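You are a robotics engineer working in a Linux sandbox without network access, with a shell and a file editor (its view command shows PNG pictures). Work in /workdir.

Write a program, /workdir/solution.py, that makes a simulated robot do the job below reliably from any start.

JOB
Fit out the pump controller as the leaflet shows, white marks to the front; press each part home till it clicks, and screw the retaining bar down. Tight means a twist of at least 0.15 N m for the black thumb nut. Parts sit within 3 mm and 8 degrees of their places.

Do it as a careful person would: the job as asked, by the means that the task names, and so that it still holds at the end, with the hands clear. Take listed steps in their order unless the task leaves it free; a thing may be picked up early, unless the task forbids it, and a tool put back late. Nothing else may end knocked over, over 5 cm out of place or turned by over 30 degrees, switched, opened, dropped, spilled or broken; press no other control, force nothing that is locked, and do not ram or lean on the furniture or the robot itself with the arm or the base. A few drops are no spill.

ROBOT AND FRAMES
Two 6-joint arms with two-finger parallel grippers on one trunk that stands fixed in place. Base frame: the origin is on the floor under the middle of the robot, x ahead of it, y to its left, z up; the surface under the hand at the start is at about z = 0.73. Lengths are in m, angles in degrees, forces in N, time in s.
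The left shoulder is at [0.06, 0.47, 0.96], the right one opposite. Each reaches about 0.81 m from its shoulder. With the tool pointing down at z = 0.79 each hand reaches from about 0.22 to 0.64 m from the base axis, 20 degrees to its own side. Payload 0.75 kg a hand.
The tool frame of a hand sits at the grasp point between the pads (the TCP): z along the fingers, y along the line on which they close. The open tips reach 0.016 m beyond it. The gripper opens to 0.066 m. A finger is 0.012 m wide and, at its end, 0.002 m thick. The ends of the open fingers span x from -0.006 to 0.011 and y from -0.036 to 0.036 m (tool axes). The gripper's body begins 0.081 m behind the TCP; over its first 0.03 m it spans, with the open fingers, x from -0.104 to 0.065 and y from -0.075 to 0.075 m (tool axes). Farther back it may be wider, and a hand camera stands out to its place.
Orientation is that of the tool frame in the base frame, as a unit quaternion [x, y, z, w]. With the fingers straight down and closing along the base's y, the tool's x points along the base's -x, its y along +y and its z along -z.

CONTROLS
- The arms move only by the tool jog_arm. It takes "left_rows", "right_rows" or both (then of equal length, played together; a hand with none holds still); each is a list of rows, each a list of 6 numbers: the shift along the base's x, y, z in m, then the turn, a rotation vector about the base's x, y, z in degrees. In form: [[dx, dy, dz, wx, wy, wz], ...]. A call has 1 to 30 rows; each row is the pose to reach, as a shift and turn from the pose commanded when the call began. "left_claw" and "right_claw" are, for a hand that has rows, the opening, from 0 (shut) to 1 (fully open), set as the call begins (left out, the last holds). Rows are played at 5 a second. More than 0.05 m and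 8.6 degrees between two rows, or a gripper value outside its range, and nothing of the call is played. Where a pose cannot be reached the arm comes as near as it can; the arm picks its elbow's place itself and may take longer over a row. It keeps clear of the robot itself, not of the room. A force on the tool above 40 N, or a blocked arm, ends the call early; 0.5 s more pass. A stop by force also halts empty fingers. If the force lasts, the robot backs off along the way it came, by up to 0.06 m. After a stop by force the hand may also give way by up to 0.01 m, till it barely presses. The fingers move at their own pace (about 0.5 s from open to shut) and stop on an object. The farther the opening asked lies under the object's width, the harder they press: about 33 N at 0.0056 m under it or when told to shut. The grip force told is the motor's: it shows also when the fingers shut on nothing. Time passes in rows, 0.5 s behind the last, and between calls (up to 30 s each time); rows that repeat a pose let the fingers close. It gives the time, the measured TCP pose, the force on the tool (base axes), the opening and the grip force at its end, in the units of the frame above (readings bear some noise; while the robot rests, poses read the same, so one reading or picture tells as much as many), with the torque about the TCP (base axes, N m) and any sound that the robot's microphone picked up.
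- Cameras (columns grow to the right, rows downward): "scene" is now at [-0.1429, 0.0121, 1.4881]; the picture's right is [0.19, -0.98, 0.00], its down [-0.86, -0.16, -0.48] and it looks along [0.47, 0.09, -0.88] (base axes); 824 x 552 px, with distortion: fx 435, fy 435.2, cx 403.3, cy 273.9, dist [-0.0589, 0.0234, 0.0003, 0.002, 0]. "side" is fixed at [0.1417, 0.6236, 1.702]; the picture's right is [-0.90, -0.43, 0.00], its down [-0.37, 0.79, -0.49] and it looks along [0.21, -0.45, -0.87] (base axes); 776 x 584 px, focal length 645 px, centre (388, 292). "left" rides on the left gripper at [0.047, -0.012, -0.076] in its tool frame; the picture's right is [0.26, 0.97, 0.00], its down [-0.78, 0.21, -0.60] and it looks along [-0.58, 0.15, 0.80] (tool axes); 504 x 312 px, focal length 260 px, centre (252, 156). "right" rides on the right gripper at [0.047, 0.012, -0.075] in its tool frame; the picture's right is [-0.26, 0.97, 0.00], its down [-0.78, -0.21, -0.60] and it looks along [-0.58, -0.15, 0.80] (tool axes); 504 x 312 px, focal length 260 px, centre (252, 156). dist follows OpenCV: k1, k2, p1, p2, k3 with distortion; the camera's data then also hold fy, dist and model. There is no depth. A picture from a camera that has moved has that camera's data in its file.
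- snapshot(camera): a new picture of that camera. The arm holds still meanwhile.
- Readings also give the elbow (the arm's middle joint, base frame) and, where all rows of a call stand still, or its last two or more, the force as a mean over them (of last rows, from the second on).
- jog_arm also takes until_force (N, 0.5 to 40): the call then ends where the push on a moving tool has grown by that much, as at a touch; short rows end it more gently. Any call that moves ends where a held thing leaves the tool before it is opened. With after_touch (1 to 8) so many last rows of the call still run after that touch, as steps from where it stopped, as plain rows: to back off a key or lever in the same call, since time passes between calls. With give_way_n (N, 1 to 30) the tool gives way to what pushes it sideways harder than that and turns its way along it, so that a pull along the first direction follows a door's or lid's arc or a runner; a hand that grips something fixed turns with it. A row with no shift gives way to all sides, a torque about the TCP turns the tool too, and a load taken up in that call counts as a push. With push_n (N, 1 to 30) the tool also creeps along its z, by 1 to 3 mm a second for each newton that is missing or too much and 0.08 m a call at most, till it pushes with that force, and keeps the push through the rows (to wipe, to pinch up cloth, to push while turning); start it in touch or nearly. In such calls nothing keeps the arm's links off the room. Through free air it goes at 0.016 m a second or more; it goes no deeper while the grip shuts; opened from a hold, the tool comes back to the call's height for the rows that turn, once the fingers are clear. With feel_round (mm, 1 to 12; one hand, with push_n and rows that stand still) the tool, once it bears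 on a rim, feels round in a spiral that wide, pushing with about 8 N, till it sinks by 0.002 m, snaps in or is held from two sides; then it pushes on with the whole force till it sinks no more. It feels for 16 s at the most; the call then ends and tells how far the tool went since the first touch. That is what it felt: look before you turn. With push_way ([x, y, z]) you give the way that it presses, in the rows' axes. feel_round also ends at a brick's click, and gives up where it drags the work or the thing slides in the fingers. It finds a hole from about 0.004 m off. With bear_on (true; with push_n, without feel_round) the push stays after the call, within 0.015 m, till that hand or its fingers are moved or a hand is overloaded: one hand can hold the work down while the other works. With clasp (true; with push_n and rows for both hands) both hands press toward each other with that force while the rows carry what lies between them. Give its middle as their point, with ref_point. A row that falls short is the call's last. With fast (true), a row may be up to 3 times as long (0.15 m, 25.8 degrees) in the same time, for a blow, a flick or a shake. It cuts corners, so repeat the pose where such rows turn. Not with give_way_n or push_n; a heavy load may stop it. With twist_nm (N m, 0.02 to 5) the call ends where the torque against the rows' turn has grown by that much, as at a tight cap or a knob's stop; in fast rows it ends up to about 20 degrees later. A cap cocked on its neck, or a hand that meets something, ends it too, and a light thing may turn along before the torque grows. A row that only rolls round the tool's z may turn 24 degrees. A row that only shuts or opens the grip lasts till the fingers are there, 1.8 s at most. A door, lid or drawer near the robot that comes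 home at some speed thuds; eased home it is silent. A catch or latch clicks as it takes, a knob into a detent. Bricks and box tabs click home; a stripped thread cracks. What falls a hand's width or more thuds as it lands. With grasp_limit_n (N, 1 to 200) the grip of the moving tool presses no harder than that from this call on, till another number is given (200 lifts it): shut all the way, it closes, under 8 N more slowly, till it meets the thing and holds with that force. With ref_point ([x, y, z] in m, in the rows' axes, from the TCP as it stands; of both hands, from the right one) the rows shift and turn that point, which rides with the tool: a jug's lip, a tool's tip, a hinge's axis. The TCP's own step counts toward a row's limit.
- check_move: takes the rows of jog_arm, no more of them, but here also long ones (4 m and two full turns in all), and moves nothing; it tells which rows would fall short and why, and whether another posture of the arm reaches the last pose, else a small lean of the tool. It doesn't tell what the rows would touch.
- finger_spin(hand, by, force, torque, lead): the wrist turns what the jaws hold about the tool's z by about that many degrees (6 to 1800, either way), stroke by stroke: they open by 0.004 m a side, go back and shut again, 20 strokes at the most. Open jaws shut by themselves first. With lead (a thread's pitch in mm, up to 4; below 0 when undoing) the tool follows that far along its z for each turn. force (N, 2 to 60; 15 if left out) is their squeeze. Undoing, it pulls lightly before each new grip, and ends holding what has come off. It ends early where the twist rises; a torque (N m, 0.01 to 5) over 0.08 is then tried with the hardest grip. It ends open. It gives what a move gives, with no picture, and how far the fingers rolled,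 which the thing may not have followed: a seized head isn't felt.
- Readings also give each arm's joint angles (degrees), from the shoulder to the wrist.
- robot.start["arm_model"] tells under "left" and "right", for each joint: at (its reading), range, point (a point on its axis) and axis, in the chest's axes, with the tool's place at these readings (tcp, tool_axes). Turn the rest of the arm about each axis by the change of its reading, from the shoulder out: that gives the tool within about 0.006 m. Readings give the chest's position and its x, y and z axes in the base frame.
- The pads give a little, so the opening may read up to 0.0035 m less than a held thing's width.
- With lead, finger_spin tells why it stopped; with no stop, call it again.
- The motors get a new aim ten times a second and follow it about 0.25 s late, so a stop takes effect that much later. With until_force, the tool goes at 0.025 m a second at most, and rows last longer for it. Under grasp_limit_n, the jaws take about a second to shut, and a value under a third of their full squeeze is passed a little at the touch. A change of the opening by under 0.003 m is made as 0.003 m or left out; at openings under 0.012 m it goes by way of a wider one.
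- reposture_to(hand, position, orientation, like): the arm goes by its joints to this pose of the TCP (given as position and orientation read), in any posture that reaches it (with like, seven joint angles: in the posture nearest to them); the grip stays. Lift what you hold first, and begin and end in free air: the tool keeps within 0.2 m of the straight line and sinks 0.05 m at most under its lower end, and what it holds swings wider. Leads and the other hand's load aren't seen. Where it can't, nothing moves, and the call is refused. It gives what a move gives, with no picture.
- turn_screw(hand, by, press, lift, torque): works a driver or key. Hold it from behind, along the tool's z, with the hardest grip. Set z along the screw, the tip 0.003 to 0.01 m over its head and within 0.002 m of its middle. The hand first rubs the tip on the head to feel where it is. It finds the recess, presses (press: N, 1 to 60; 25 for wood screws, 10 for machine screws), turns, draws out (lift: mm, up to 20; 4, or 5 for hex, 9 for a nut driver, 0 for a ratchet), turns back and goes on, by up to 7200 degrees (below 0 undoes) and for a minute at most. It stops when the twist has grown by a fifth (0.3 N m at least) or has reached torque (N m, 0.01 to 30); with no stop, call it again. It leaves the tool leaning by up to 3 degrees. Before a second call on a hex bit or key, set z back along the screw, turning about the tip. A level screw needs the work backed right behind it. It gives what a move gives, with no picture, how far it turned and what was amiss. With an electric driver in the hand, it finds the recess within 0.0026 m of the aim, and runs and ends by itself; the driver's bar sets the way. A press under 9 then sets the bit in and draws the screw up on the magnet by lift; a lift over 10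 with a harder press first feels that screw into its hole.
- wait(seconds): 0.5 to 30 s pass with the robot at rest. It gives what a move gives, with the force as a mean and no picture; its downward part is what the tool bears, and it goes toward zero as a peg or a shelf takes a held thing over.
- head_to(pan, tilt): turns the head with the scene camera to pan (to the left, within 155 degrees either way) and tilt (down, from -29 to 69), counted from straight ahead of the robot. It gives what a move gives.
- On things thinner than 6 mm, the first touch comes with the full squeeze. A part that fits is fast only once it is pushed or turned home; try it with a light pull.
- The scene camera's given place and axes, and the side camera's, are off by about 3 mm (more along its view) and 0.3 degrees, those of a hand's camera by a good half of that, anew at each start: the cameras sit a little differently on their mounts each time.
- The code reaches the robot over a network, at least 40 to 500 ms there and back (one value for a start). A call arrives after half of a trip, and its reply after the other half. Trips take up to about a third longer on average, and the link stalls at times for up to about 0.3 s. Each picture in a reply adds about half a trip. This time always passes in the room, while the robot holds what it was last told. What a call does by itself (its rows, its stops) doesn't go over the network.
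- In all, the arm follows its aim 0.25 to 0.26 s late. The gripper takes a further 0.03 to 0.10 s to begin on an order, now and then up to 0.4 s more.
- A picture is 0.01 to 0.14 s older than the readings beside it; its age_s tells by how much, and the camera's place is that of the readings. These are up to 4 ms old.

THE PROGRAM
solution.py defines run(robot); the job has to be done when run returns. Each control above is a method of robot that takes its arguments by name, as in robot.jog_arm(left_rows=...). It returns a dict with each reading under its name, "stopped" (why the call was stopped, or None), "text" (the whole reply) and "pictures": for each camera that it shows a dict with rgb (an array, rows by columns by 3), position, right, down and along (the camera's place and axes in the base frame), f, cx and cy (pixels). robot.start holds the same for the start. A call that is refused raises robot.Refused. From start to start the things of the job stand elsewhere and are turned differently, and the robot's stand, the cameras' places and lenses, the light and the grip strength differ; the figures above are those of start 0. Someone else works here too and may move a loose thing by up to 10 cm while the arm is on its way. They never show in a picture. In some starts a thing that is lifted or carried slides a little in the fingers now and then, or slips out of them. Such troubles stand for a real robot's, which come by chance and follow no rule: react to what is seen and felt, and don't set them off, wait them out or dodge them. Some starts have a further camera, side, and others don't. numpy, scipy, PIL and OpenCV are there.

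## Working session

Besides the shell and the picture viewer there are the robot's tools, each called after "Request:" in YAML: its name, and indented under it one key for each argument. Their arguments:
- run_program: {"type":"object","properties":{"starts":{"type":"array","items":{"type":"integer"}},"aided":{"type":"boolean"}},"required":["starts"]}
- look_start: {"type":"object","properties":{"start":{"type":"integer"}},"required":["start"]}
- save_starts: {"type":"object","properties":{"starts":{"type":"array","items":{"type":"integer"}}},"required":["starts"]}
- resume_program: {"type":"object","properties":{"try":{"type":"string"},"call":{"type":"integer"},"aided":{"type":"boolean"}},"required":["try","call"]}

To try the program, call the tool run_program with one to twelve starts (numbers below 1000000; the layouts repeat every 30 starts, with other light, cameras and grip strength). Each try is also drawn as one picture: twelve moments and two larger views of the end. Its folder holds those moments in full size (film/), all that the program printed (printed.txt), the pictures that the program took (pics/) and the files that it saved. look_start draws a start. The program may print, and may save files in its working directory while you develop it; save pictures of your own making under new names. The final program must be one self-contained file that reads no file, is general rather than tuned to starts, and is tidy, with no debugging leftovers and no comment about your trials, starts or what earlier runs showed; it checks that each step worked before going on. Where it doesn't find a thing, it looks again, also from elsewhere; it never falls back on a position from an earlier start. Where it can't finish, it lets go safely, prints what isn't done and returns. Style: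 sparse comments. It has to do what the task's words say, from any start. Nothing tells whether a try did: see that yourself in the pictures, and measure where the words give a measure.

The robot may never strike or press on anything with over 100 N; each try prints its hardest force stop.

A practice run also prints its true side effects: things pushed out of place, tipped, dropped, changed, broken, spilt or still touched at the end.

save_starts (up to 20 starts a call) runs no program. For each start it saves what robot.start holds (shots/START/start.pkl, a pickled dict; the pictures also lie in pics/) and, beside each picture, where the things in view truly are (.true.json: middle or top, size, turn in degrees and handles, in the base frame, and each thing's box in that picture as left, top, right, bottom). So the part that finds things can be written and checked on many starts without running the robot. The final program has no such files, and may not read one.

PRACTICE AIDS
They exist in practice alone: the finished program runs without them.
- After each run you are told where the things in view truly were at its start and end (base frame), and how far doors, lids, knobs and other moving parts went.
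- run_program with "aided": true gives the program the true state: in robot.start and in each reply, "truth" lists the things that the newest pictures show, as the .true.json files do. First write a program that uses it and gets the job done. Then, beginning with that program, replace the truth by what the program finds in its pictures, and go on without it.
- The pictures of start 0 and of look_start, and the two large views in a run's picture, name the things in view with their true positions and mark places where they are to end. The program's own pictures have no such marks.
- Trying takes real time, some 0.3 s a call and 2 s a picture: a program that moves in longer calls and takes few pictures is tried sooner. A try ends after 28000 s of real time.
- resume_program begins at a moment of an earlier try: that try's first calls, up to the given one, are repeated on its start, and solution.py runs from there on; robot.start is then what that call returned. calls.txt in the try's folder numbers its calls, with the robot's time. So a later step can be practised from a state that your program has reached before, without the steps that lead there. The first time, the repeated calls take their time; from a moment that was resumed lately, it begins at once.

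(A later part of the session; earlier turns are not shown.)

```bash
cd /workdir && cat src/base.py src/nuts.py
```

```text
PARK = {'left': pose([.27, .44, 1.08], DOWN), 'right': pose([.25, -.56, 1.08], DOWN)}
BODY = Model([box(-300, 193, -700, 700, 600, 848, BLACK)] + [prism(disc(60, y, 128, 8), 848, 995, BLACK) for y in (-470, 470)], 500)
AROUND = Model([box(210, 450, 0, 460, -10, 260, WHITE), box(205, 450, -310, 0, -10, 125, WHITE, 0),
                box(215, 450, -700, -310, -10, 50, WHITE, 0), box(-600, 600, 600, 700, -10, 900, WHITE, 0),
                box(215, 600, -1200, -645, -10, 900, WHITE, 0)])
LEANS = np.unique((lambda az, lean, roll: rot(Z, az) @ rot(Y, lean) @ rot(Z, roll - az) @ DOWN)(
    *grid(np.arange(0, 360, 30), [0, 15, 30, 45], np.arange(0, 360, 22.5))).round(9), axis=0)


def facing(way, weight):
    """A cost of tool poses that is low where the hand's camera looks this way."""
    return lambda T: -weight * T[:, :3, :3] @ unit([-.3, 0, 1]) @ unit(way)


class Bench:
    """The two arms and what is known of the things on the board."""

    def __init__(self, robot):
        self.robot, self.base, self.things = robot, pose(), kit()
        self.arms = {hand: Arm(robot, hand) for hand in HANDS}
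        self.busy = None
        self.frame, self.frame_doubt, self.assembly, self.fixed = pose(), np.zeros((6, 6)), FRAME, FIXED

    def rebuild(self):
        """Models the frame with the parts that are home in it, by itself and with the board."""
        self.assembly = Model(FRAME.solids + [s for t in self.things if t.done for s in solids_at(t.kind.model, inv(self.frame) @ t.seat, .5)])
        self.fixed = Model(BOARD.solids + solids_at(self.assembly, self.frame))

    def known(self, but=None):
        return [(t.kind.model, t.pose) for t in self.things if t.pose is not None and not t.done and t is not but]

    def scenery(self, but=None):
        held = [(arm.thing.kind.model, arm.tool @ arm.grasp) for arm in self.arms.values() if arm.thing not in (None, but)]
        return [(self.fixed, pose())] + self.known(but) + held

    def room(self, but=None):
        return Room([(self.fixed, pose()), (AROUND, pose()), (BODY, self.base)] + self.known(but))

    def set_up(self):
        for hand, arm in self.arms.items():
            arm.reposture(solve(hand, PARK[hand]))
        for pan, tilt in (self.robot.start['head pan, tilt'], (0, 52), (25, 55), (-25, 55)):
            self.robot.head_to(pan=pan, tilt=tilt)
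            frame, score = find_frame(Picture(self.robot.snapshot(camera='scene')['pictures']['scene']))
            if score > .4:
                break
        else:
            raise Trouble('the controller frame was not found')
        self.base = inv(frame)
        for hand, arm in self.arms.items():
            arm.sense = Sense(hand, self.base, arm.sense.mount)
        pic = self.overview()
        read_rack(pic, [t for t in self.things if t.look == 'card'])
        self.seek(pic, [t for t in self.things if t.look != 'grey'])

    def overview(self, frame_doubt=0):
        """A picture from the head, with both arms out of the way; it also finds a frame that may be so many mm off."""
        self.use(None)
        pic = Picture(self.robot.snapshot(camera='scene')['pictures']['scene'])
        pic.place = self.base @ pic.told
        pic.spread = carried(pic.place, doubt(4, .4))
        pic.hidden = pic.cover(BODY, inv(pic.place) @ shifted(self.base, [-.013, 0, -.013]), 0)
        if frame_doubt:
            self.doubt_frame(frame_doubt)
            self.follow_frame(pic)
            self.doubt_frame(1.5)
        fit = best_fit(pic, seen_from(pic.place, self.scenery()), pic.spread)
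        pic.place, pic.spread, pic.fixed = inv(fit.pose), doubt(.5, .1), self.fixed
        pic.cast = colour_cast(pic, self.scenery())
        return pic

    def use(self, arm):
        """Parks the other arm; at its first use an arm takes its bearings from the frame."""
        if self.busy not in (None, arm):
            self.busy.travel(self.base @ PARK[self.busy.hand], self.room())
        self.busy = arm
        if arm and len(arm.sense.seen) < 2:
            side = 1 if arm.hand == 'left' else -1
            for point, distance in ((-.04, .14 * side, .05), .15), ((-.06, .17 * side, .03), .11):
                self.view(arm, np.array(point), distance, margin=.025)
                self.look(arm)

    def look(self, arm):
        """A picture from the hand, placed on the board by the fixed things that it shows."""
        for _ in range(2):
            pic = arm.snap()
            if self.frame_doubt[0, 0] > (.45 * MM) ** 2:
                self.follow_frame(pic)
            fit = best_fit(pic, seen_from(pic.place, self.scenery()), pic.spread)
            if fit.score > .36 or fit.length < 600 or self.frame_doubt[0, 0] > (6 * MM) ** 2:
                break
            self.doubt_frame(6)
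        pic.placed = fit.score > .42 and fit.length > 250 and fit.surprise < 25
        if pic.placed:
            arm.sense.learn(arm.q, inv(fit.measured), fit.noise)
            pic.place, pic.spread = arm.tool @ arm.sense.mount, inv(inv(pic.spread) + fit.knowledge)
        pic.fixed, pic.cast = self.fixed, colour_cast(pic, self.scenery())
        return pic

    def doubt_frame(self, mm):
        """The frame stands loose on the board, and a push may shift it."""
        self.frame_doubt = self.frame_doubt + doubt([mm, mm, 0], [0, 0, .3 * mm])

    def follow_frame(self, pic):
        frame, rest = (self.assembly, self.frame), self.scenery()[1:]
        place, spread = pic.place, pic.spread
        fit = best_fit(pic, seen_from(place, [(BOARD, pose()), frame] + rest), spread)
        if fit.score > .45 and fit.length > 150 and fit.surprise < 12:
            place, spread = inv(fit.pose), inv(inv(spread) + fit.knowledge)
        spread = carried(inv(self.frame), spread) + self.frame_doubt
        fit = best_fit(pic, seen_from(place, [frame, (BOARD, pose())] + rest), spread, keep=3)
        if fit.score > .42 and fit.length > 250:
            gain = self.frame_doubt @ inv(spread + fit.noise)
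            move = self.frame @ screw(gain @ unscrew(inv(self.frame) @ place @ fit.measured)) @ inv(self.frame)
            self.frame, self.frame_doubt = move @ self.frame, self.frame_doubt - gain @ self.frame_doubt
            for thing in self.things:
                thing.seat = move @ thing.seat
                if thing.placed:
                    thing.pose = move @ thing.pose
            self.rebuild()

    def view(self, arm, point, distance, wish=facing(-Z, 100), margin=.012):
        """Goes to where the hand's camera sees a point between the finger tips."""
        T = pose(point - distance * (LEANS @ [-.15 if distance < .16 else -.35, 0, 1]), LEANS)
        T = T[arm.slack(T) > 3]
        cost = np.abs(arm.sense.joints(T) - arm.q).max(1) / DEG * .3 + wish(T)
        self.go_to_any(arm, T[np.argsort(cost)], self.room(), margin)
        if arm.gap < .045 and arm.clearance(arm.tool, self.room(), OPEN) > .004:
            arm.claw(OPEN)

    def go_to_any(self, arm, goals, room, margin):
        """Goes to the first of some poses that is free and has a free way to it."""
        free = (goal for some in np.array_split(goals, len(goals) // 20 + 1) if len(some)
                for goal in some[arm.clearance(some, room, load=arm.load, within=margin + MM) > margin])
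        for goal in itertools.islice(free, 4):
            with contextlib.suppress(Trouble):
                arm.travel(goal, room)
                return goal
        raise Trouble('the %s hand cannot get there' % arm.hand)

    def nearest_arm(self, point):
        """The arm in use, unless the other is much nearer."""
        return min(self.arms.values(), key=lambda arm: max(norm(apply(self.base, SHOULDER[arm.hand]) - point), .62) - .02 * (arm is self.busy))

    def seek(self, pic, things):
        """Gives the missing ones of these things a rough pose if the picture shows them."""
        plan = Map(pic)
        for thing in sorted((t for t in things if t.pose is None), key=lambda t: -t.kind.radius):
            others = [t for t in self.things if t.pose is not None]

            def is_new(point):
                return all(norm((point - q)[:2]) > .015 for q in thing.ruled_out + [t.centre for t in others])

            fits = [rest_fit(pic, thing.kind, T, self.scenery()) for T in thing.stands if is_new(apply(T, thing.kind.centre))]
            fits = [fit for fit in fits if fit.merit > .6]
            for point in [p for p in plan.blobs(thing.look, others, thing.last_seen) if is_new(p)][:4]:
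                if max([fit.merit for fit in fits], default=0) < .85:
                    fit = locate(pic, thing.kind, point, self.scenery())
                    fits += [fit] if fit and fit.merit > .68 and is_new(apply(fit.on_board, thing.kind.centre)) else []
            if fits:
                thing.pose, thing.rough, thing.votes = max(fits, key=lambda f: f.merit).on_board, True, 0 * thing.votes

    def confirm(self, pic, thing, least=.62):
        """Fits a thing anew in a near picture; tells whether it is there. A flat view that shows a change leaves it rough."""
        kind, T, others = thing.kind, thing.pose, self.scenery(thing)
        flat = unit(thing.centre - pic.place[:3, 3])[2] > -.65 and not thing.rough
        on_stand = any(gap_between(T, S)[0] < 4 for S in thing.stands)
        stay = part_fit(pic, kind, T, others, at_centre(kind, T, [1.5, 1.5, .4], [.7, .7, 3]) + carried(inv(T), pic.spread))
        trust = .15 * (1 + thing.doubts) if flat else .04 * (not thing.rough or on_stand)

        def best(*fits):
            return max(filter(None, fits), key=lambda f: f.merit + trust * (f is stay))

        fit = best(stay, rest_fit(pic, kind, T, others))
        if not on_stand and (thing.rough or fit.merit < thing.merit - .15):
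            fit = best(fit, locate(pic, kind, thing.centre, others))
        if not on_stand and not flat:
            fit = best(fit, refit(pic, kind, fit.on_board, others))
        unlike = np.max(gap_between(T @ np.array([pose()] + kind.flips), fit.on_board), 0)
        votes = thing.votes[np.arange(len(unlike)) ^ unlike.argmin()] * (unlike.min() < 20)
        if not flat:
            fit, votes = right_way(votes, [fit] + flipped_fits(pic, kind, fit.on_board, others))
        things = seen_from(pic.place, [(kind.model, fit.on_board)] + others)
        if not on_stand and (seen_through(pic, things) > .4 or apply(fit.on_board, kind.centre)[0] < TABLE_EDGE + .005):
            return False
        like_any_strip = kind is NUT and abs(fit.on_board[2, 2]) < .7
        least = max(least - .12 * stands_out(pic, things), .62) + .25 * like_any_strip
        stays = fit is stay and trust and min(fit.score - .28, fit.merit - .5) > -.1 * thing.doubts * flat
        if flat and not stays:
            thing.rough, thing.doubts = True, thing.doubts + 1
            if fit.merit > least:
                thing.pose, thing.votes = fit.on_board, votes
        elif stays or (fit.merit > least and fit.score > .27):
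            thing.pose, thing.votes, thing.rough, thing.merit = fit.on_board, votes, False, fit.merit
        else:
            return False
        return True

    def inspect(self, thing, least):
        """Looks at a roughly known thing from near by, and at others in the same picture."""
        arm = self.nearest_arm(thing.centre)
        self.use(arm)
        self.view(arm, thing.centre, .06 + 1.1 * thing.kind.radius)
        pic = self.look(arm)
        for other in self.things:
            if other is not thing and other.pose is not None and other.rough and not other.stands:
                q = apply(inv(pic.place) @ other.pose, other.kind.skin)
                if norm(q).max() < .2 and pic.shows(pic.pixels(q)).all():
                    self.confirm(pic, other, other.sure + .1)
        self.check(pic, thing, least)

    def check(self, pic, thing, least=.62):
        """Tells whether a thing is surely about where it was; if it is gone, seeks it in the rest of the picture."""
        if self.confirm(pic, thing, least):
            return not thing.rough
        self.rule_out(thing)
        self.seek(pic, [thing])
        return False

    def rule_out(self, thing):
        if thing.rough:
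            thing.ruled_out.append(thing.centre)
        if not thing.rough or thing.doubts:
            thing.last_seen = thing.centre * [1, 1, 0]
        thing.pose = None

    def pursue(self, thing, pic, least):
        """Inspects the places where a thing may be, by what is known or by a picture; tells whether it was found."""
        for _ in range(5):
            if thing.pose is None and pic:
                self.seek(pic, [thing])
            if thing.pose is None or not thing.rough:
                break
            try:
                self.inspect(thing, least)
            except Trouble:
                self.rule_out(thing)
        return thing.pose is not None and not thing.rough

    def look_over(self, point):
        """A picture of the board round a point from a hand, or of all of it from the head."""
        if point is None:
            return self.overview()
        arm = self.nearest_arm(point)
        self.use(arm)
        with contextlib.suppress(Trouble):
            self.view(arm, point, .18)
            return self.look(arm)

    def comb(self, thing):
        """Seeks a thing that may lie anyhow, near where it was last seen, in pictures from several sides."""
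        size, arm, pics = min(thing.kind.radius, .07), self.nearest_arm(thing.last_seen), []
        self.use(arm)
        for way in (0, 0, -1), (0, .6, -1), (.6, 0, -1), (0, -.6, -1):
            with contextlib.suppress(Trouble):
                self.view(arm, thing.last_seen + Z * size / 2, .145 + size, facing(way, 300))
                pics.append(self.look(arm))
        merit, T = fallen_pose(pics, thing.kind, thing.last_seen, self.scenery()) if pics else (0, None)
        if merit > thing.sure - .2:
            thing.pose, thing.rough, thing.merit, thing.votes = T, merit < thing.sure - .05, merit, 0 * thing.votes

    def find(self, thing):
        """Makes sure where a thing is, looking from the head and from the hands as needed."""
        lookouts = [np.array([x, y, 0]) for y in np.arange(-.42, .43, .12) for x in (-.15, -.04, .08)]
        if thing.last_seen is not None:
            lookouts.sort(key=lambda point: norm(point - thing.last_seen))
        for least, points in (thing.sure, [None]), (thing.sure - .12, [None] + lookouts):
            thing.ruled_out = []
            if not self.pursue(thing, None, least) and thing.last_seen is not None:
                self.comb(thing)
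            if self.pursue(thing, None, least) or any(self.pursue(thing, self.look_over(point), least) for point in points):
                thing.ruled_out = []
                return
        raise Trouble('the %s was not found' % thing.name)


PITCH, NUT_GAP = .0008, .023 + NUT.spare


class Finisher(Fitter):
    """Lays the bar on its posts and screws the thumb nuts down, in strokes of the whole hand round the stud."""

    def onto_studs(self, arm, offset):
        """Lowers the bar or a nut, feeling for the studs' tips if need be; tells whether they are in the holes."""
        kind = arm.thing.kind
        self.line_up(arm, kind.entry + .003, offset, .7)
        arm.glide(self.over(arm, kind.entry - .003, offset), step=1.5)
        self.doubt_frame(1)
        if self.height(arm) > kind.entry - .0015:
            arm.feel(3, 6)
            self.doubt_frame(2)
        for height in sorted({kind.entry - .008, kind.drop}, reverse=True):
            arm.glide(self.over(arm, height), step=1.5)
            self.study(arm)
            if self.height(arm) > min(kind.entry - .003, height + .9 * kind.drop):
                return False
        return True

    def lies_home(self, arm, bar):
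        """Tells whether the bar lies on its posts, if need be after a nudge."""
        rise = self.standing(arm, bar)
        if rise is not None and rise > .005:
            self.poke(arm, bar, (8,))
            rise = self.standing(arm, bar)
        return rise is not None and rise < .007

    def round_stud(self, nut, hold, angles, heights):
        return shifted(nut.seat @ pose(R=rot(Z, angles)), np.multiply.outer(heights, Z)) @ hold

    def stroke(self, arm, nut, hold, lowest):
        """The longest clockwise run of angles through which the arm can turn a hold."""
        angles = np.arange(360, -360, -6.)
        low, high = (self.round_stud(nut, hold, angles, height) for height in (lowest, NUT.entry + .006))
        free = np.minimum(arm.slack(low), arm.slack(high)) > 2
        free[1:] &= np.abs(np.diff(arm.sense.joints(low), axis=0)).max(1) < 20 * DEG
        if free.any():
            free[free] = arm.clearance(low[free], self.room(nut), NUT_GAP) > .0015
        ends = np.flatnonzero(np.diff(np.r_[0, free, 0])).reshape(-1, 2)
        return max((angles[a:b] for a, b in ends), key=len, default=angles[:0])

    def turn(self, arm, nut, hold, angles, heights, **options):
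        return arm.follow(arm.sense.joints(self.round_stud(nut, hold, angles, heights)), **options)

    def best_stroke(self, nut):
        """The arm, the hold and the angles that turn a nut best."""
        options = [(arm, hold, self.stroke(arm, nut, hold, 0), cost) for hold, _, cost in zip(*NUT.holds(0)) for arm in self.arms.values()
                   if hold[1, 1] > .999 and hold[2, 2] < -.45]
        arm, hold, angles, _ = max(options, key=lambda o: 20 * np.log(min(len(o[2]), 45) + .1) - 15 * np.arccos(-o[1][2, 2]) - 3 * o[3] + 2 * (o[0] is self.busy))
        if len(angles) < 4:
            raise Trouble('no hand can turn it')
        return arm, hold, angles

    def take_nut(self, arm, nut, T):
        if max(gap_between(arm.tool, T)) > 15:
            arm.travel(shifted(T, self.way_out(arm, T, nut, NUT_GAP) * .025), self.room(), NUT_GAP)
            seat = nut.seat
            self.look(arm)
            T = nut.seat @ inv(seat) @ T
        arm.glide(T)
        arm.settle(T, 1, 2)
        arm.claw(0, grasp_limit_n=200)

    def screw_down(self, arm, nut):
        """Turns a nut that stands on its stud until it is tight; tells whether it is."""
        arm, hold, angles = self.best_stroke(nut)
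        # An upright hand feels the twist; a slanted one goes on until its fingers have slipped round the nut many times.
        limit, needed = (.3, 3) if hold[2, 2] < -.8 else (.8, 20)
        turned = resisted = 0
        while turned < 7000 and resisted < needed:
            height = self.standing(arm, nut)
            if height is None or height > NUT.entry - .002:
                break
            nut.caught |= height < .0033
            self.take_nut(arm, nut, self.round_stud(nut, hold, angles[0], height))
            run, gap = angles[:int(np.clip(30 * height / PITCH, 12, 56))], arm.gap
            heights = np.maximum(height + PITCH * (run - run[0]) / 360, 0) - (.5 if nut.caught or turned < 900 else 2) * MM
            stopped = self.turn(arm, nut, hold, run, heights, turn=8 if height > PITCH else 4, twist_nm=limit)
            now = np.argmin(gap_between(self.round_stud(nut, hold, run, 0), arm.tool)[1])
            turned += 300 if stopped else run[0] - run[now]
            if height < .0025 and ('torque' in (stopped or '') or abs(arm.gap - gap) > .5 * MM):
                resisted += 1
            else:
                resisted = resisted + needed * (run[0] - run[now]) / 1500 if height < .0005 else max(resisted - 1, 0)
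            arm.claw(NUT_GAP)
            self.doubt_frame(2 if stopped else 1)
            self.turn(arm, nut, hold, run[now::-1], heights[now] + MM, turn=8)
        self.release(arm, nut, NUT_GAP, BACK_OFF)
        if nut.caught and resisted < needed:
            raise Trouble('the %s did not get tight' % nut.name)
        return resisted >= needed
```

```bash
cd /workdir && cat x/dev.py x/next.py; cat build.py; cat t5.py | head -60
```

```text
import sys, pickle, time, traceback, base64, zlib, copy
np.set_printoptions(suppress=True,linewidth=200,precision=2)
LIMIT=9000
class Enough(BaseException): pass
class Spy:
    def __init__(s, r): s.r=r; s.start=r.start; s.Refused=r.Refused; s.calls=[]; s.lastpic=None; s.n0=0; s.truth=r.start.get('truth')
    @property
    def n(s): return s.n0+len(s.calls)
    def __getattr__(s, n):
        def f(**k):
            if time.time()-D.t0>LIMIT: raise Enough()
            try: a=getattr(s.r,n)(**k)
            except s.r.Refused as e:
                s.calls.append((n,k,{'refused':str(e)})); log('REFUSED',n,str(e)[:150]); raise
            if n=='snapshot': s.lastpic=dict(a['pictures'][k['camera']],cam=k['camera'])
            if 'truth' in a: s.truth=a['truth']
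            s.calls.append((n,k,{x:v for x,v in a.items() if x not in('pictures','truth')}))
            if a.get('stopped'): log('stopped',a['stopped'])
            return a
        return f
D=type('D',(),{})(); D.lines=[]; D.pics=[]; D.points={}; D.extra=[]
def log(*a):
    D.lines.append('%4d %4.0f '%(D.spy.n,time.time()-D.t0)+' '.join(('%.2f'%x if isinstance(x,(float,np.floating)) else str(x)) for x in a))
def tw(A,B): return np.round(unscrew(inv(A)@B)/np.r_[[MM]*3,[DEG]*3],1)
def err(A,B): return np.round(np.r_[(B-A)[:3,3]/MM,turn_between(A,B)/DEG],1)
def state(b):
    return dict(n=D.spy.n,base=b.base,frame=b.frame,frame_doubt=b.frame_doubt,busy=b.busy and b.busy.hand,
      things=[{k:v for k,v in vars(t).items() if k not in('kind','stands','shunned')} for t in b.things],
      arms={h:dict({k:v for k,v in vars(a).items() if k not in('robot','sense','thing','reply')},sense=vars(a.sense),thing=a.thing and b.things.index(a.thing)) for h,a in b.arms.items()})
def checkpoint(b,tag):
    D.points[D.spy.n]=(tag,pickle.dumps(state(b))); log('## point',tag)
def restore(cls,spy,blob):
    s=pickle.loads(zlib.decompress(base64.b64decode(blob))); b=cls.__new__(cls); b.robot=spy; b.base=s['base']; b.things=kit(); b.arms={}; spy.n0=s['n']
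    b.frame=s.get('frame',pose()); b.frame_doubt=s.get('frame_doubt',doubt([2,2,0],[0,0,.6])); 
    for t,v in zip(b.things,s['things']): vars(t).update(v)
    b.rebuild()
    for h,v in s['arms'].items():
        a=Arm.__new__(Arm); a.clicks=0; vars(a).update(v); a.robot=spy; a.sense=Sense.__new__(Sense); vars(a.sense).update(v['sense']); a.thing=None if v['thing'] is None else b.things[v['thing']]; a.reply=spy.start; b.arms[h]=a
    b.busy=b.arms.get(s['busy']); return b
def wrap(cls,name,after):
    f=getattr(cls,name)
    def g(self,*a,**k):
        r=f(self,*a,**k); after(self,r,*a,**k); return r
    setattr(cls,name,g)
def keep(b,pic,arm=None):
    d=dict(D.spy.lastpic); d['rgb']=cv2.imencode('.jpg',np.ascontiguousarray(d['rgb'][...,2::-1]),[1,96,cv2.IMWRITE_JPEG_SAMPLING_FACTOR,cv2.IMWRITE_JPEG_SAMPLING_FACTOR_444])[1]
    D.pics.append(dict(d,n=D.spy.n,place=pic.place,spread=pic.spread,cast=pic.cast,mount=arm and arm.sense.mount,gap=arm and arm.gap,tag='',show=[],poses=[t.pose for t in b.things],base=b.base,frame=b.frame,done=[t.done for t in b.things]))
def a_look(b,pic,arm):
    keep(b,pic,arm); f=pic.fit
    if not pic.placed or f.surprise>12: log('  look p%d'%(len(D.pics)-1),pic.placed,f.score,f.length,f.surprise)
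def a_confirm(b,ok,pic,t,*k):
    f=b.last_fit; D.pics[-1]['show'].append((b.things.index(t),f.on_board)); D.pics[-1]['tag']+=' conf'
    log('  confirm p%d'%(len(D.pics)-1),t.name,'ROUGH' if ok and t.rough else ok,f.score,f.colour,f.merit,np.round(apply(f.on_board,t.kind.centre)/MM,1),'up',f.on_board[2,:3].round(2))
def a_study(b,moved,arm,*k):
    f,l=b.both; D.pics[-1]['show'].append((b.things.index(arm.thing),D.pics[-1]['place']@b.last_fit.pose)); D.pics[-1]['tag']+=' study'
    log('  study p%d'%(len(D.pics)-1),'firm' if b.last_fit is f else 'LOOSE' if b.last_fit is l else 'FLIPPED',f.score,f.surprise,l.score,'moved',moved,tw(f.pose,l.pose) if b.last_fit is l else '','gap %.1f'%(arm.gap/MM),tiperr(arm) if abs(tiperr(arm)[:3]).max()<90 else '')
def a_plan(p,r):
    count,total,path,grips,it=p.report; H=len(p.holds); prev=p.thing.pose; d=[]
    for (seat,T),g in zip(path,grips):
        h=p.holds[g%H]; tl=lambda A:-1 if A is None else np.arccos(-(A@h)[2,2])/DEG
        d.append('%s w%.0f c%.1f %.0f>%.0f(%s)'%('LR'[g//H],p.widths[g%H]/MM,p.costs[g%H],tl(prev),tl(T),'seat' if seat else '%d,%d %s'%(T[0,3]/MM,T[1,3]/MM,'up' if T[2,2]>.9 else 'ly'))); prev=T
    log('plan',p.thing.name,count,total,*d)
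wrap(Bench,'look',a_look); wrap(Bench,'overview',lambda b,pic,*k:keep(b,pic)); wrap(Bench,'confirm',a_confirm); wrap(Handler,'study',a_study); wrap(Planner,'next_step',a_plan)
def said(arm): return [l for l in arm.reply['text'].split('\n') if not l.startswith(('time','left_','right_','chest','head','left j','right j','stops so'))]
def tiperr(arm):
    T=arm.tool@arm.grasp; tip=arm.thing.kind.tips.mean(0); seat=arm.thing.seat
    return np.round(np.r_[(apply(T,tip)-apply(seat,tip))/MM,turn_between(seat,T)/DEG],1)
def a_rise(b,r,pic,t):
    D.pics[-1]['show'].append((b.things.index(t),pic.place@b.last_fit.pose)); D.pics[-1]['tag']+=' rise'
    log('  rise p%d'%(len(D.pics)-1),t.name,r and r/MM,b.last_fit.score,err(t.seat,pic.place@b.last_fit.pose))
wrap(Fitter,'bear',lambda b,r,arm,force:log('  bear',force,tiperr(arm),arm.force,said(arm) or ''))
wrap(Fitter,'line_up',lambda b,r,arm,*k,**kw:log(' lined',tiperr(arm)))
wrap(Fitter,'into_socket',lambda b,r,arm,o:log(' IN',r,tiperr(arm)))
wrap(Fitter,'into_slot',lambda b,r,arm,o:log(' IN',r,tiperr(arm)))
wrap(Finisher,'onto_studs',lambda b,r,arm,o:log(' IN',r,tiperr(arm),b.height(arm)/MM))
wrap(Fitter,'push',lambda b,r,arm:log(' pushed',arm.clicks,tiperr(arm)))
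wrap(Fitter,'fetch',lambda b,r,t:checkpoint(b,'over '+t.name))
wrap(Fitter,'rise',a_rise)
wrap(Bench,'follow_frame',lambda b,r,pic:log('  frame',b.frame_fit.score,b.frame_fit.length,b.frame_fit.surprise,err(pose(),b.frame)[[0,1,5]],np.sqrt(b.frame_doubt[0,0])/MM))
wrap(Arm,'feel',lambda a,r,*k:log('  feel',tiperr(a),a.force,said(a)))
wrap(Fitter,'poke',lambda b,r,arm,*k:log('POKED',arm.clicks))
wrap(Handler,'pick',lambda b,r,arm,*k:log('picked',arm.thing is not None,arm.gap/MM,arm.grip))
wrap(Finisher,'best_stroke',lambda b,r,t:log('stroke',r[0].hand,np.arccos(-r[1][2,2])/DEG,r[2][0],r[2][-1]))
def true_nut(b,nut):
    if not D.spy.truth: return None
    c=apply(inv(b.base)@nut.seat,[0,0,.007])
    L=[t for t in D.spy.truth if 'nut' in t['name']]
    return min(L,key=lambda t:norm(np.array(t['centre'])-c))['yaw'] if L else None
def a_take(b,r,arm,nut,T): D.g0=arm.gap; D.y0=true_nut(b,nut)
wrap(Finisher,'take_nut',a_take)
def a_turn(b,r,arm,nut,hold,run,*k,**o):
    if 'twist_nm' in o:
        e=err(nut.seat@pose(R=rot(Z,run[0])),arm.tool@inv(hold))
        log('  turned',o['twist_nm'],'STOP' if r else '-','hand %.0f'%(-e[5]%360),'' if D.y0 is None else 'nut %.0f'%((D.y0-true_nut(b,nut)+5)%360-5),'gap %.1f>%.1f'%(D.g0/MM,arm.gap/MM),'tz %.2f'%arm.torque[2],e[:3],arm.force,arm.grip,[s for s in said(arm) if 'heard' in s] or '')
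wrap(Finisher,'turn',a_turn)
wrap(Job,'place',lambda b,r,t,a:t.placed and checkpoint(b,'released'))
wrap(Job,'install',lambda b,r,t:checkpoint(b,'done '+t.name))
wrap(Handler,'grip_deeper',lambda b,r,arm:log('DEEPER',tw(pose(),arm.grasp@arm.hold)))
def a_comb(b,r,t):
    m,T=b.combed
    if T is None: return log('COMB none')
    for d in D.pics[-4:]: d['show'].append((b.things.index(t),T)); d['tag']+=' comb'
    log('COMB p%d'%(len(D.pics)-1),t.name,m,np.round(t.last_seen/MM),np.round(apply(T,t.kind.centre)/MM,1),'up',T[2,:3].round(2))
wrap(Bench,'comb',a_comb)
wrap(Job,'back_off',lambda b,r:log('BACK OFF',sys.exc_info()[1]))
_next=Planner.next_step
def next_step(p):
    try: return _next(p)
    except Trouble: D.extra.append(('plan',state(D.b),D.b.things.index(p.thing))); raise
Planner.next_step=next_step
BLOB=None
def begin(robot,cls):
    D.spy=Spy(robot); D.t0=time.time()
    if BLOB: D.b=restore(cls,D.spy,BLOB[min(BLOB,key=lambda k:norm(np.r_[robot.start['left_position'],robot.start['right_position']]-k))]); return D.b
    b=D.b=cls(D.spy); b.set_up(); log('set up',b.base[:3,3],[t.name for t in b.things if t.pose is None]); return b
_route=Arm.route
def route(a,T,room,gap):
    try: return _route(a,T,room,gap)
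    except Trouble: log('NO ROUTE'); D.extra.append(('route',state(D.b),a.hand,T)); raise
Arm.route=route
def end():
    with contextlib.suppress(Exception): checkpoint(D.b,'end')
    open('log.txt','w').write('\n'.join(D.lines)+'\n')
    pickle.dump(dict(pics=D.pics,points=D.points,calls=D.spy.calls,n0=D.spy.n0,extra=D.extra),open('dev.pkl','wb'))
    print(D.spy.n,'calls',round(time.time()-D.t0),'s')
def run(robot):
    b=None
    try:
        b=begin(robot,Job)
        for t in [t for t in b.things if not t.done][:1]: b.install(t)
    except Trouble as e: log('FAILED',e)
    except Exception: log('CRASH',traceback.format_exc()[-700:].replace('\n','|'))
    end()
import sys
mods=open('/workdir/src/ORDER').read().split()
s=''.join(open(f'/workdir/src/{m}.py').read() for m in mods)
HOOKS=[('        pic.fixed, pic.cast = self.fixed, colour_cast','        pic.fit = fit\n'),
('        if fit.score > .42 and fit.length > 250:\n','        self.frame_fit = fit\n'),
('        things = seen_from(pic.place, [(kind.model, fit.on_board)] + others)\n','        self.last_fit = fit\n'),
('        if merit > thing.sure - .2:\n','        self.combed = merit, T\n'),
('            if total < enough:\n','            self.report = count, total, [(p <= len(goals), P[p]) for p in rows], columns, 0\n'),
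('        arm.grasp = arm.sense.mount @ fit.pose\n','        self.last_fit, self.both = fit, (firm, loose)\n'),
('        if fit.score <= .35 and thing.kind is NUT:','        self.last_fit = fit\n'),
('        self.clicks += any(',"        self.grip = told['grip_force']\n")]
if 'x/dev.py' in sys.argv:
    for anchor,line in HOOKS:
        assert s.count(anchor)==1,(anchor,s.count(anchor))
        s=s.replace(anchor,line+anchor)
for f in sys.argv[1:]: s+='\n\n'+open(f).read()
compile(s,'solution.py','exec')
open('/workdir/solution.py','w').write(s)
print(len(s.splitlines()),'lines')
from pv import *
import copy
def restore(s):
    b=Job.__new__(Job); b.base=s['base']; b.things=kit(); b.arms={}
    b.frame=s['frame']; b.frame_doubt=s['frame_doubt']; 
    for t,v in zip(b.things,s['things']): vars(t).update(v)
    b.rebuild()
    for h,v in s['arms'].items():
        a=Arm.__new__(Arm); a.clicks=0; vars(a).update(v); a.sense=Sense.__new__(Sense); vars(a.sense).update(v['sense']); a.thing=None if v['thing'] is None else b.things[v['thing']]; b.arms[h]=a
    b.busy=b.arms.get(s['busy']); return b
def show(P,th):
    count,total,path,grips,it=P.report; H=len(P.holds); prev=th.pose; d=[]
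    for (seat,T),g in zip(path,grips):
        h=P.holds[g%H]; tl=lambda A:-1 if A is None else np.arccos(-(A@h)[2,2])/DEG
        d.append('%s w%.0f c%.1f %.0f>%.0f(%s)'%('LR'[g//H],P.widths[g%H]/MM,P.costs[g%H],tl(prev),tl(T),'seat' if seat else '%d,%d %s'%(T[0,3]/MM,T[1,3]/MM,'up' if T[2,2]>.9 else 'ly'))); prev=T
    print(th.name,count,'%.1f'%total,' '.join(d))
if __name__=='__main__':
    R=load(sys.argv[1])
    for e in R['extra'][:1]:
        print(e[0]); b=restore(e[1]); th=b.things[e[2]]; print(th.pose,th.centre)
        P=Planner(b,th)
        first=P.rate(th.pose[None],True,50); print(np.isfinite(first).sum((0,2)))
        try: P.next_step()
        except Trouble as x: print(x)
        show(P,th)
```

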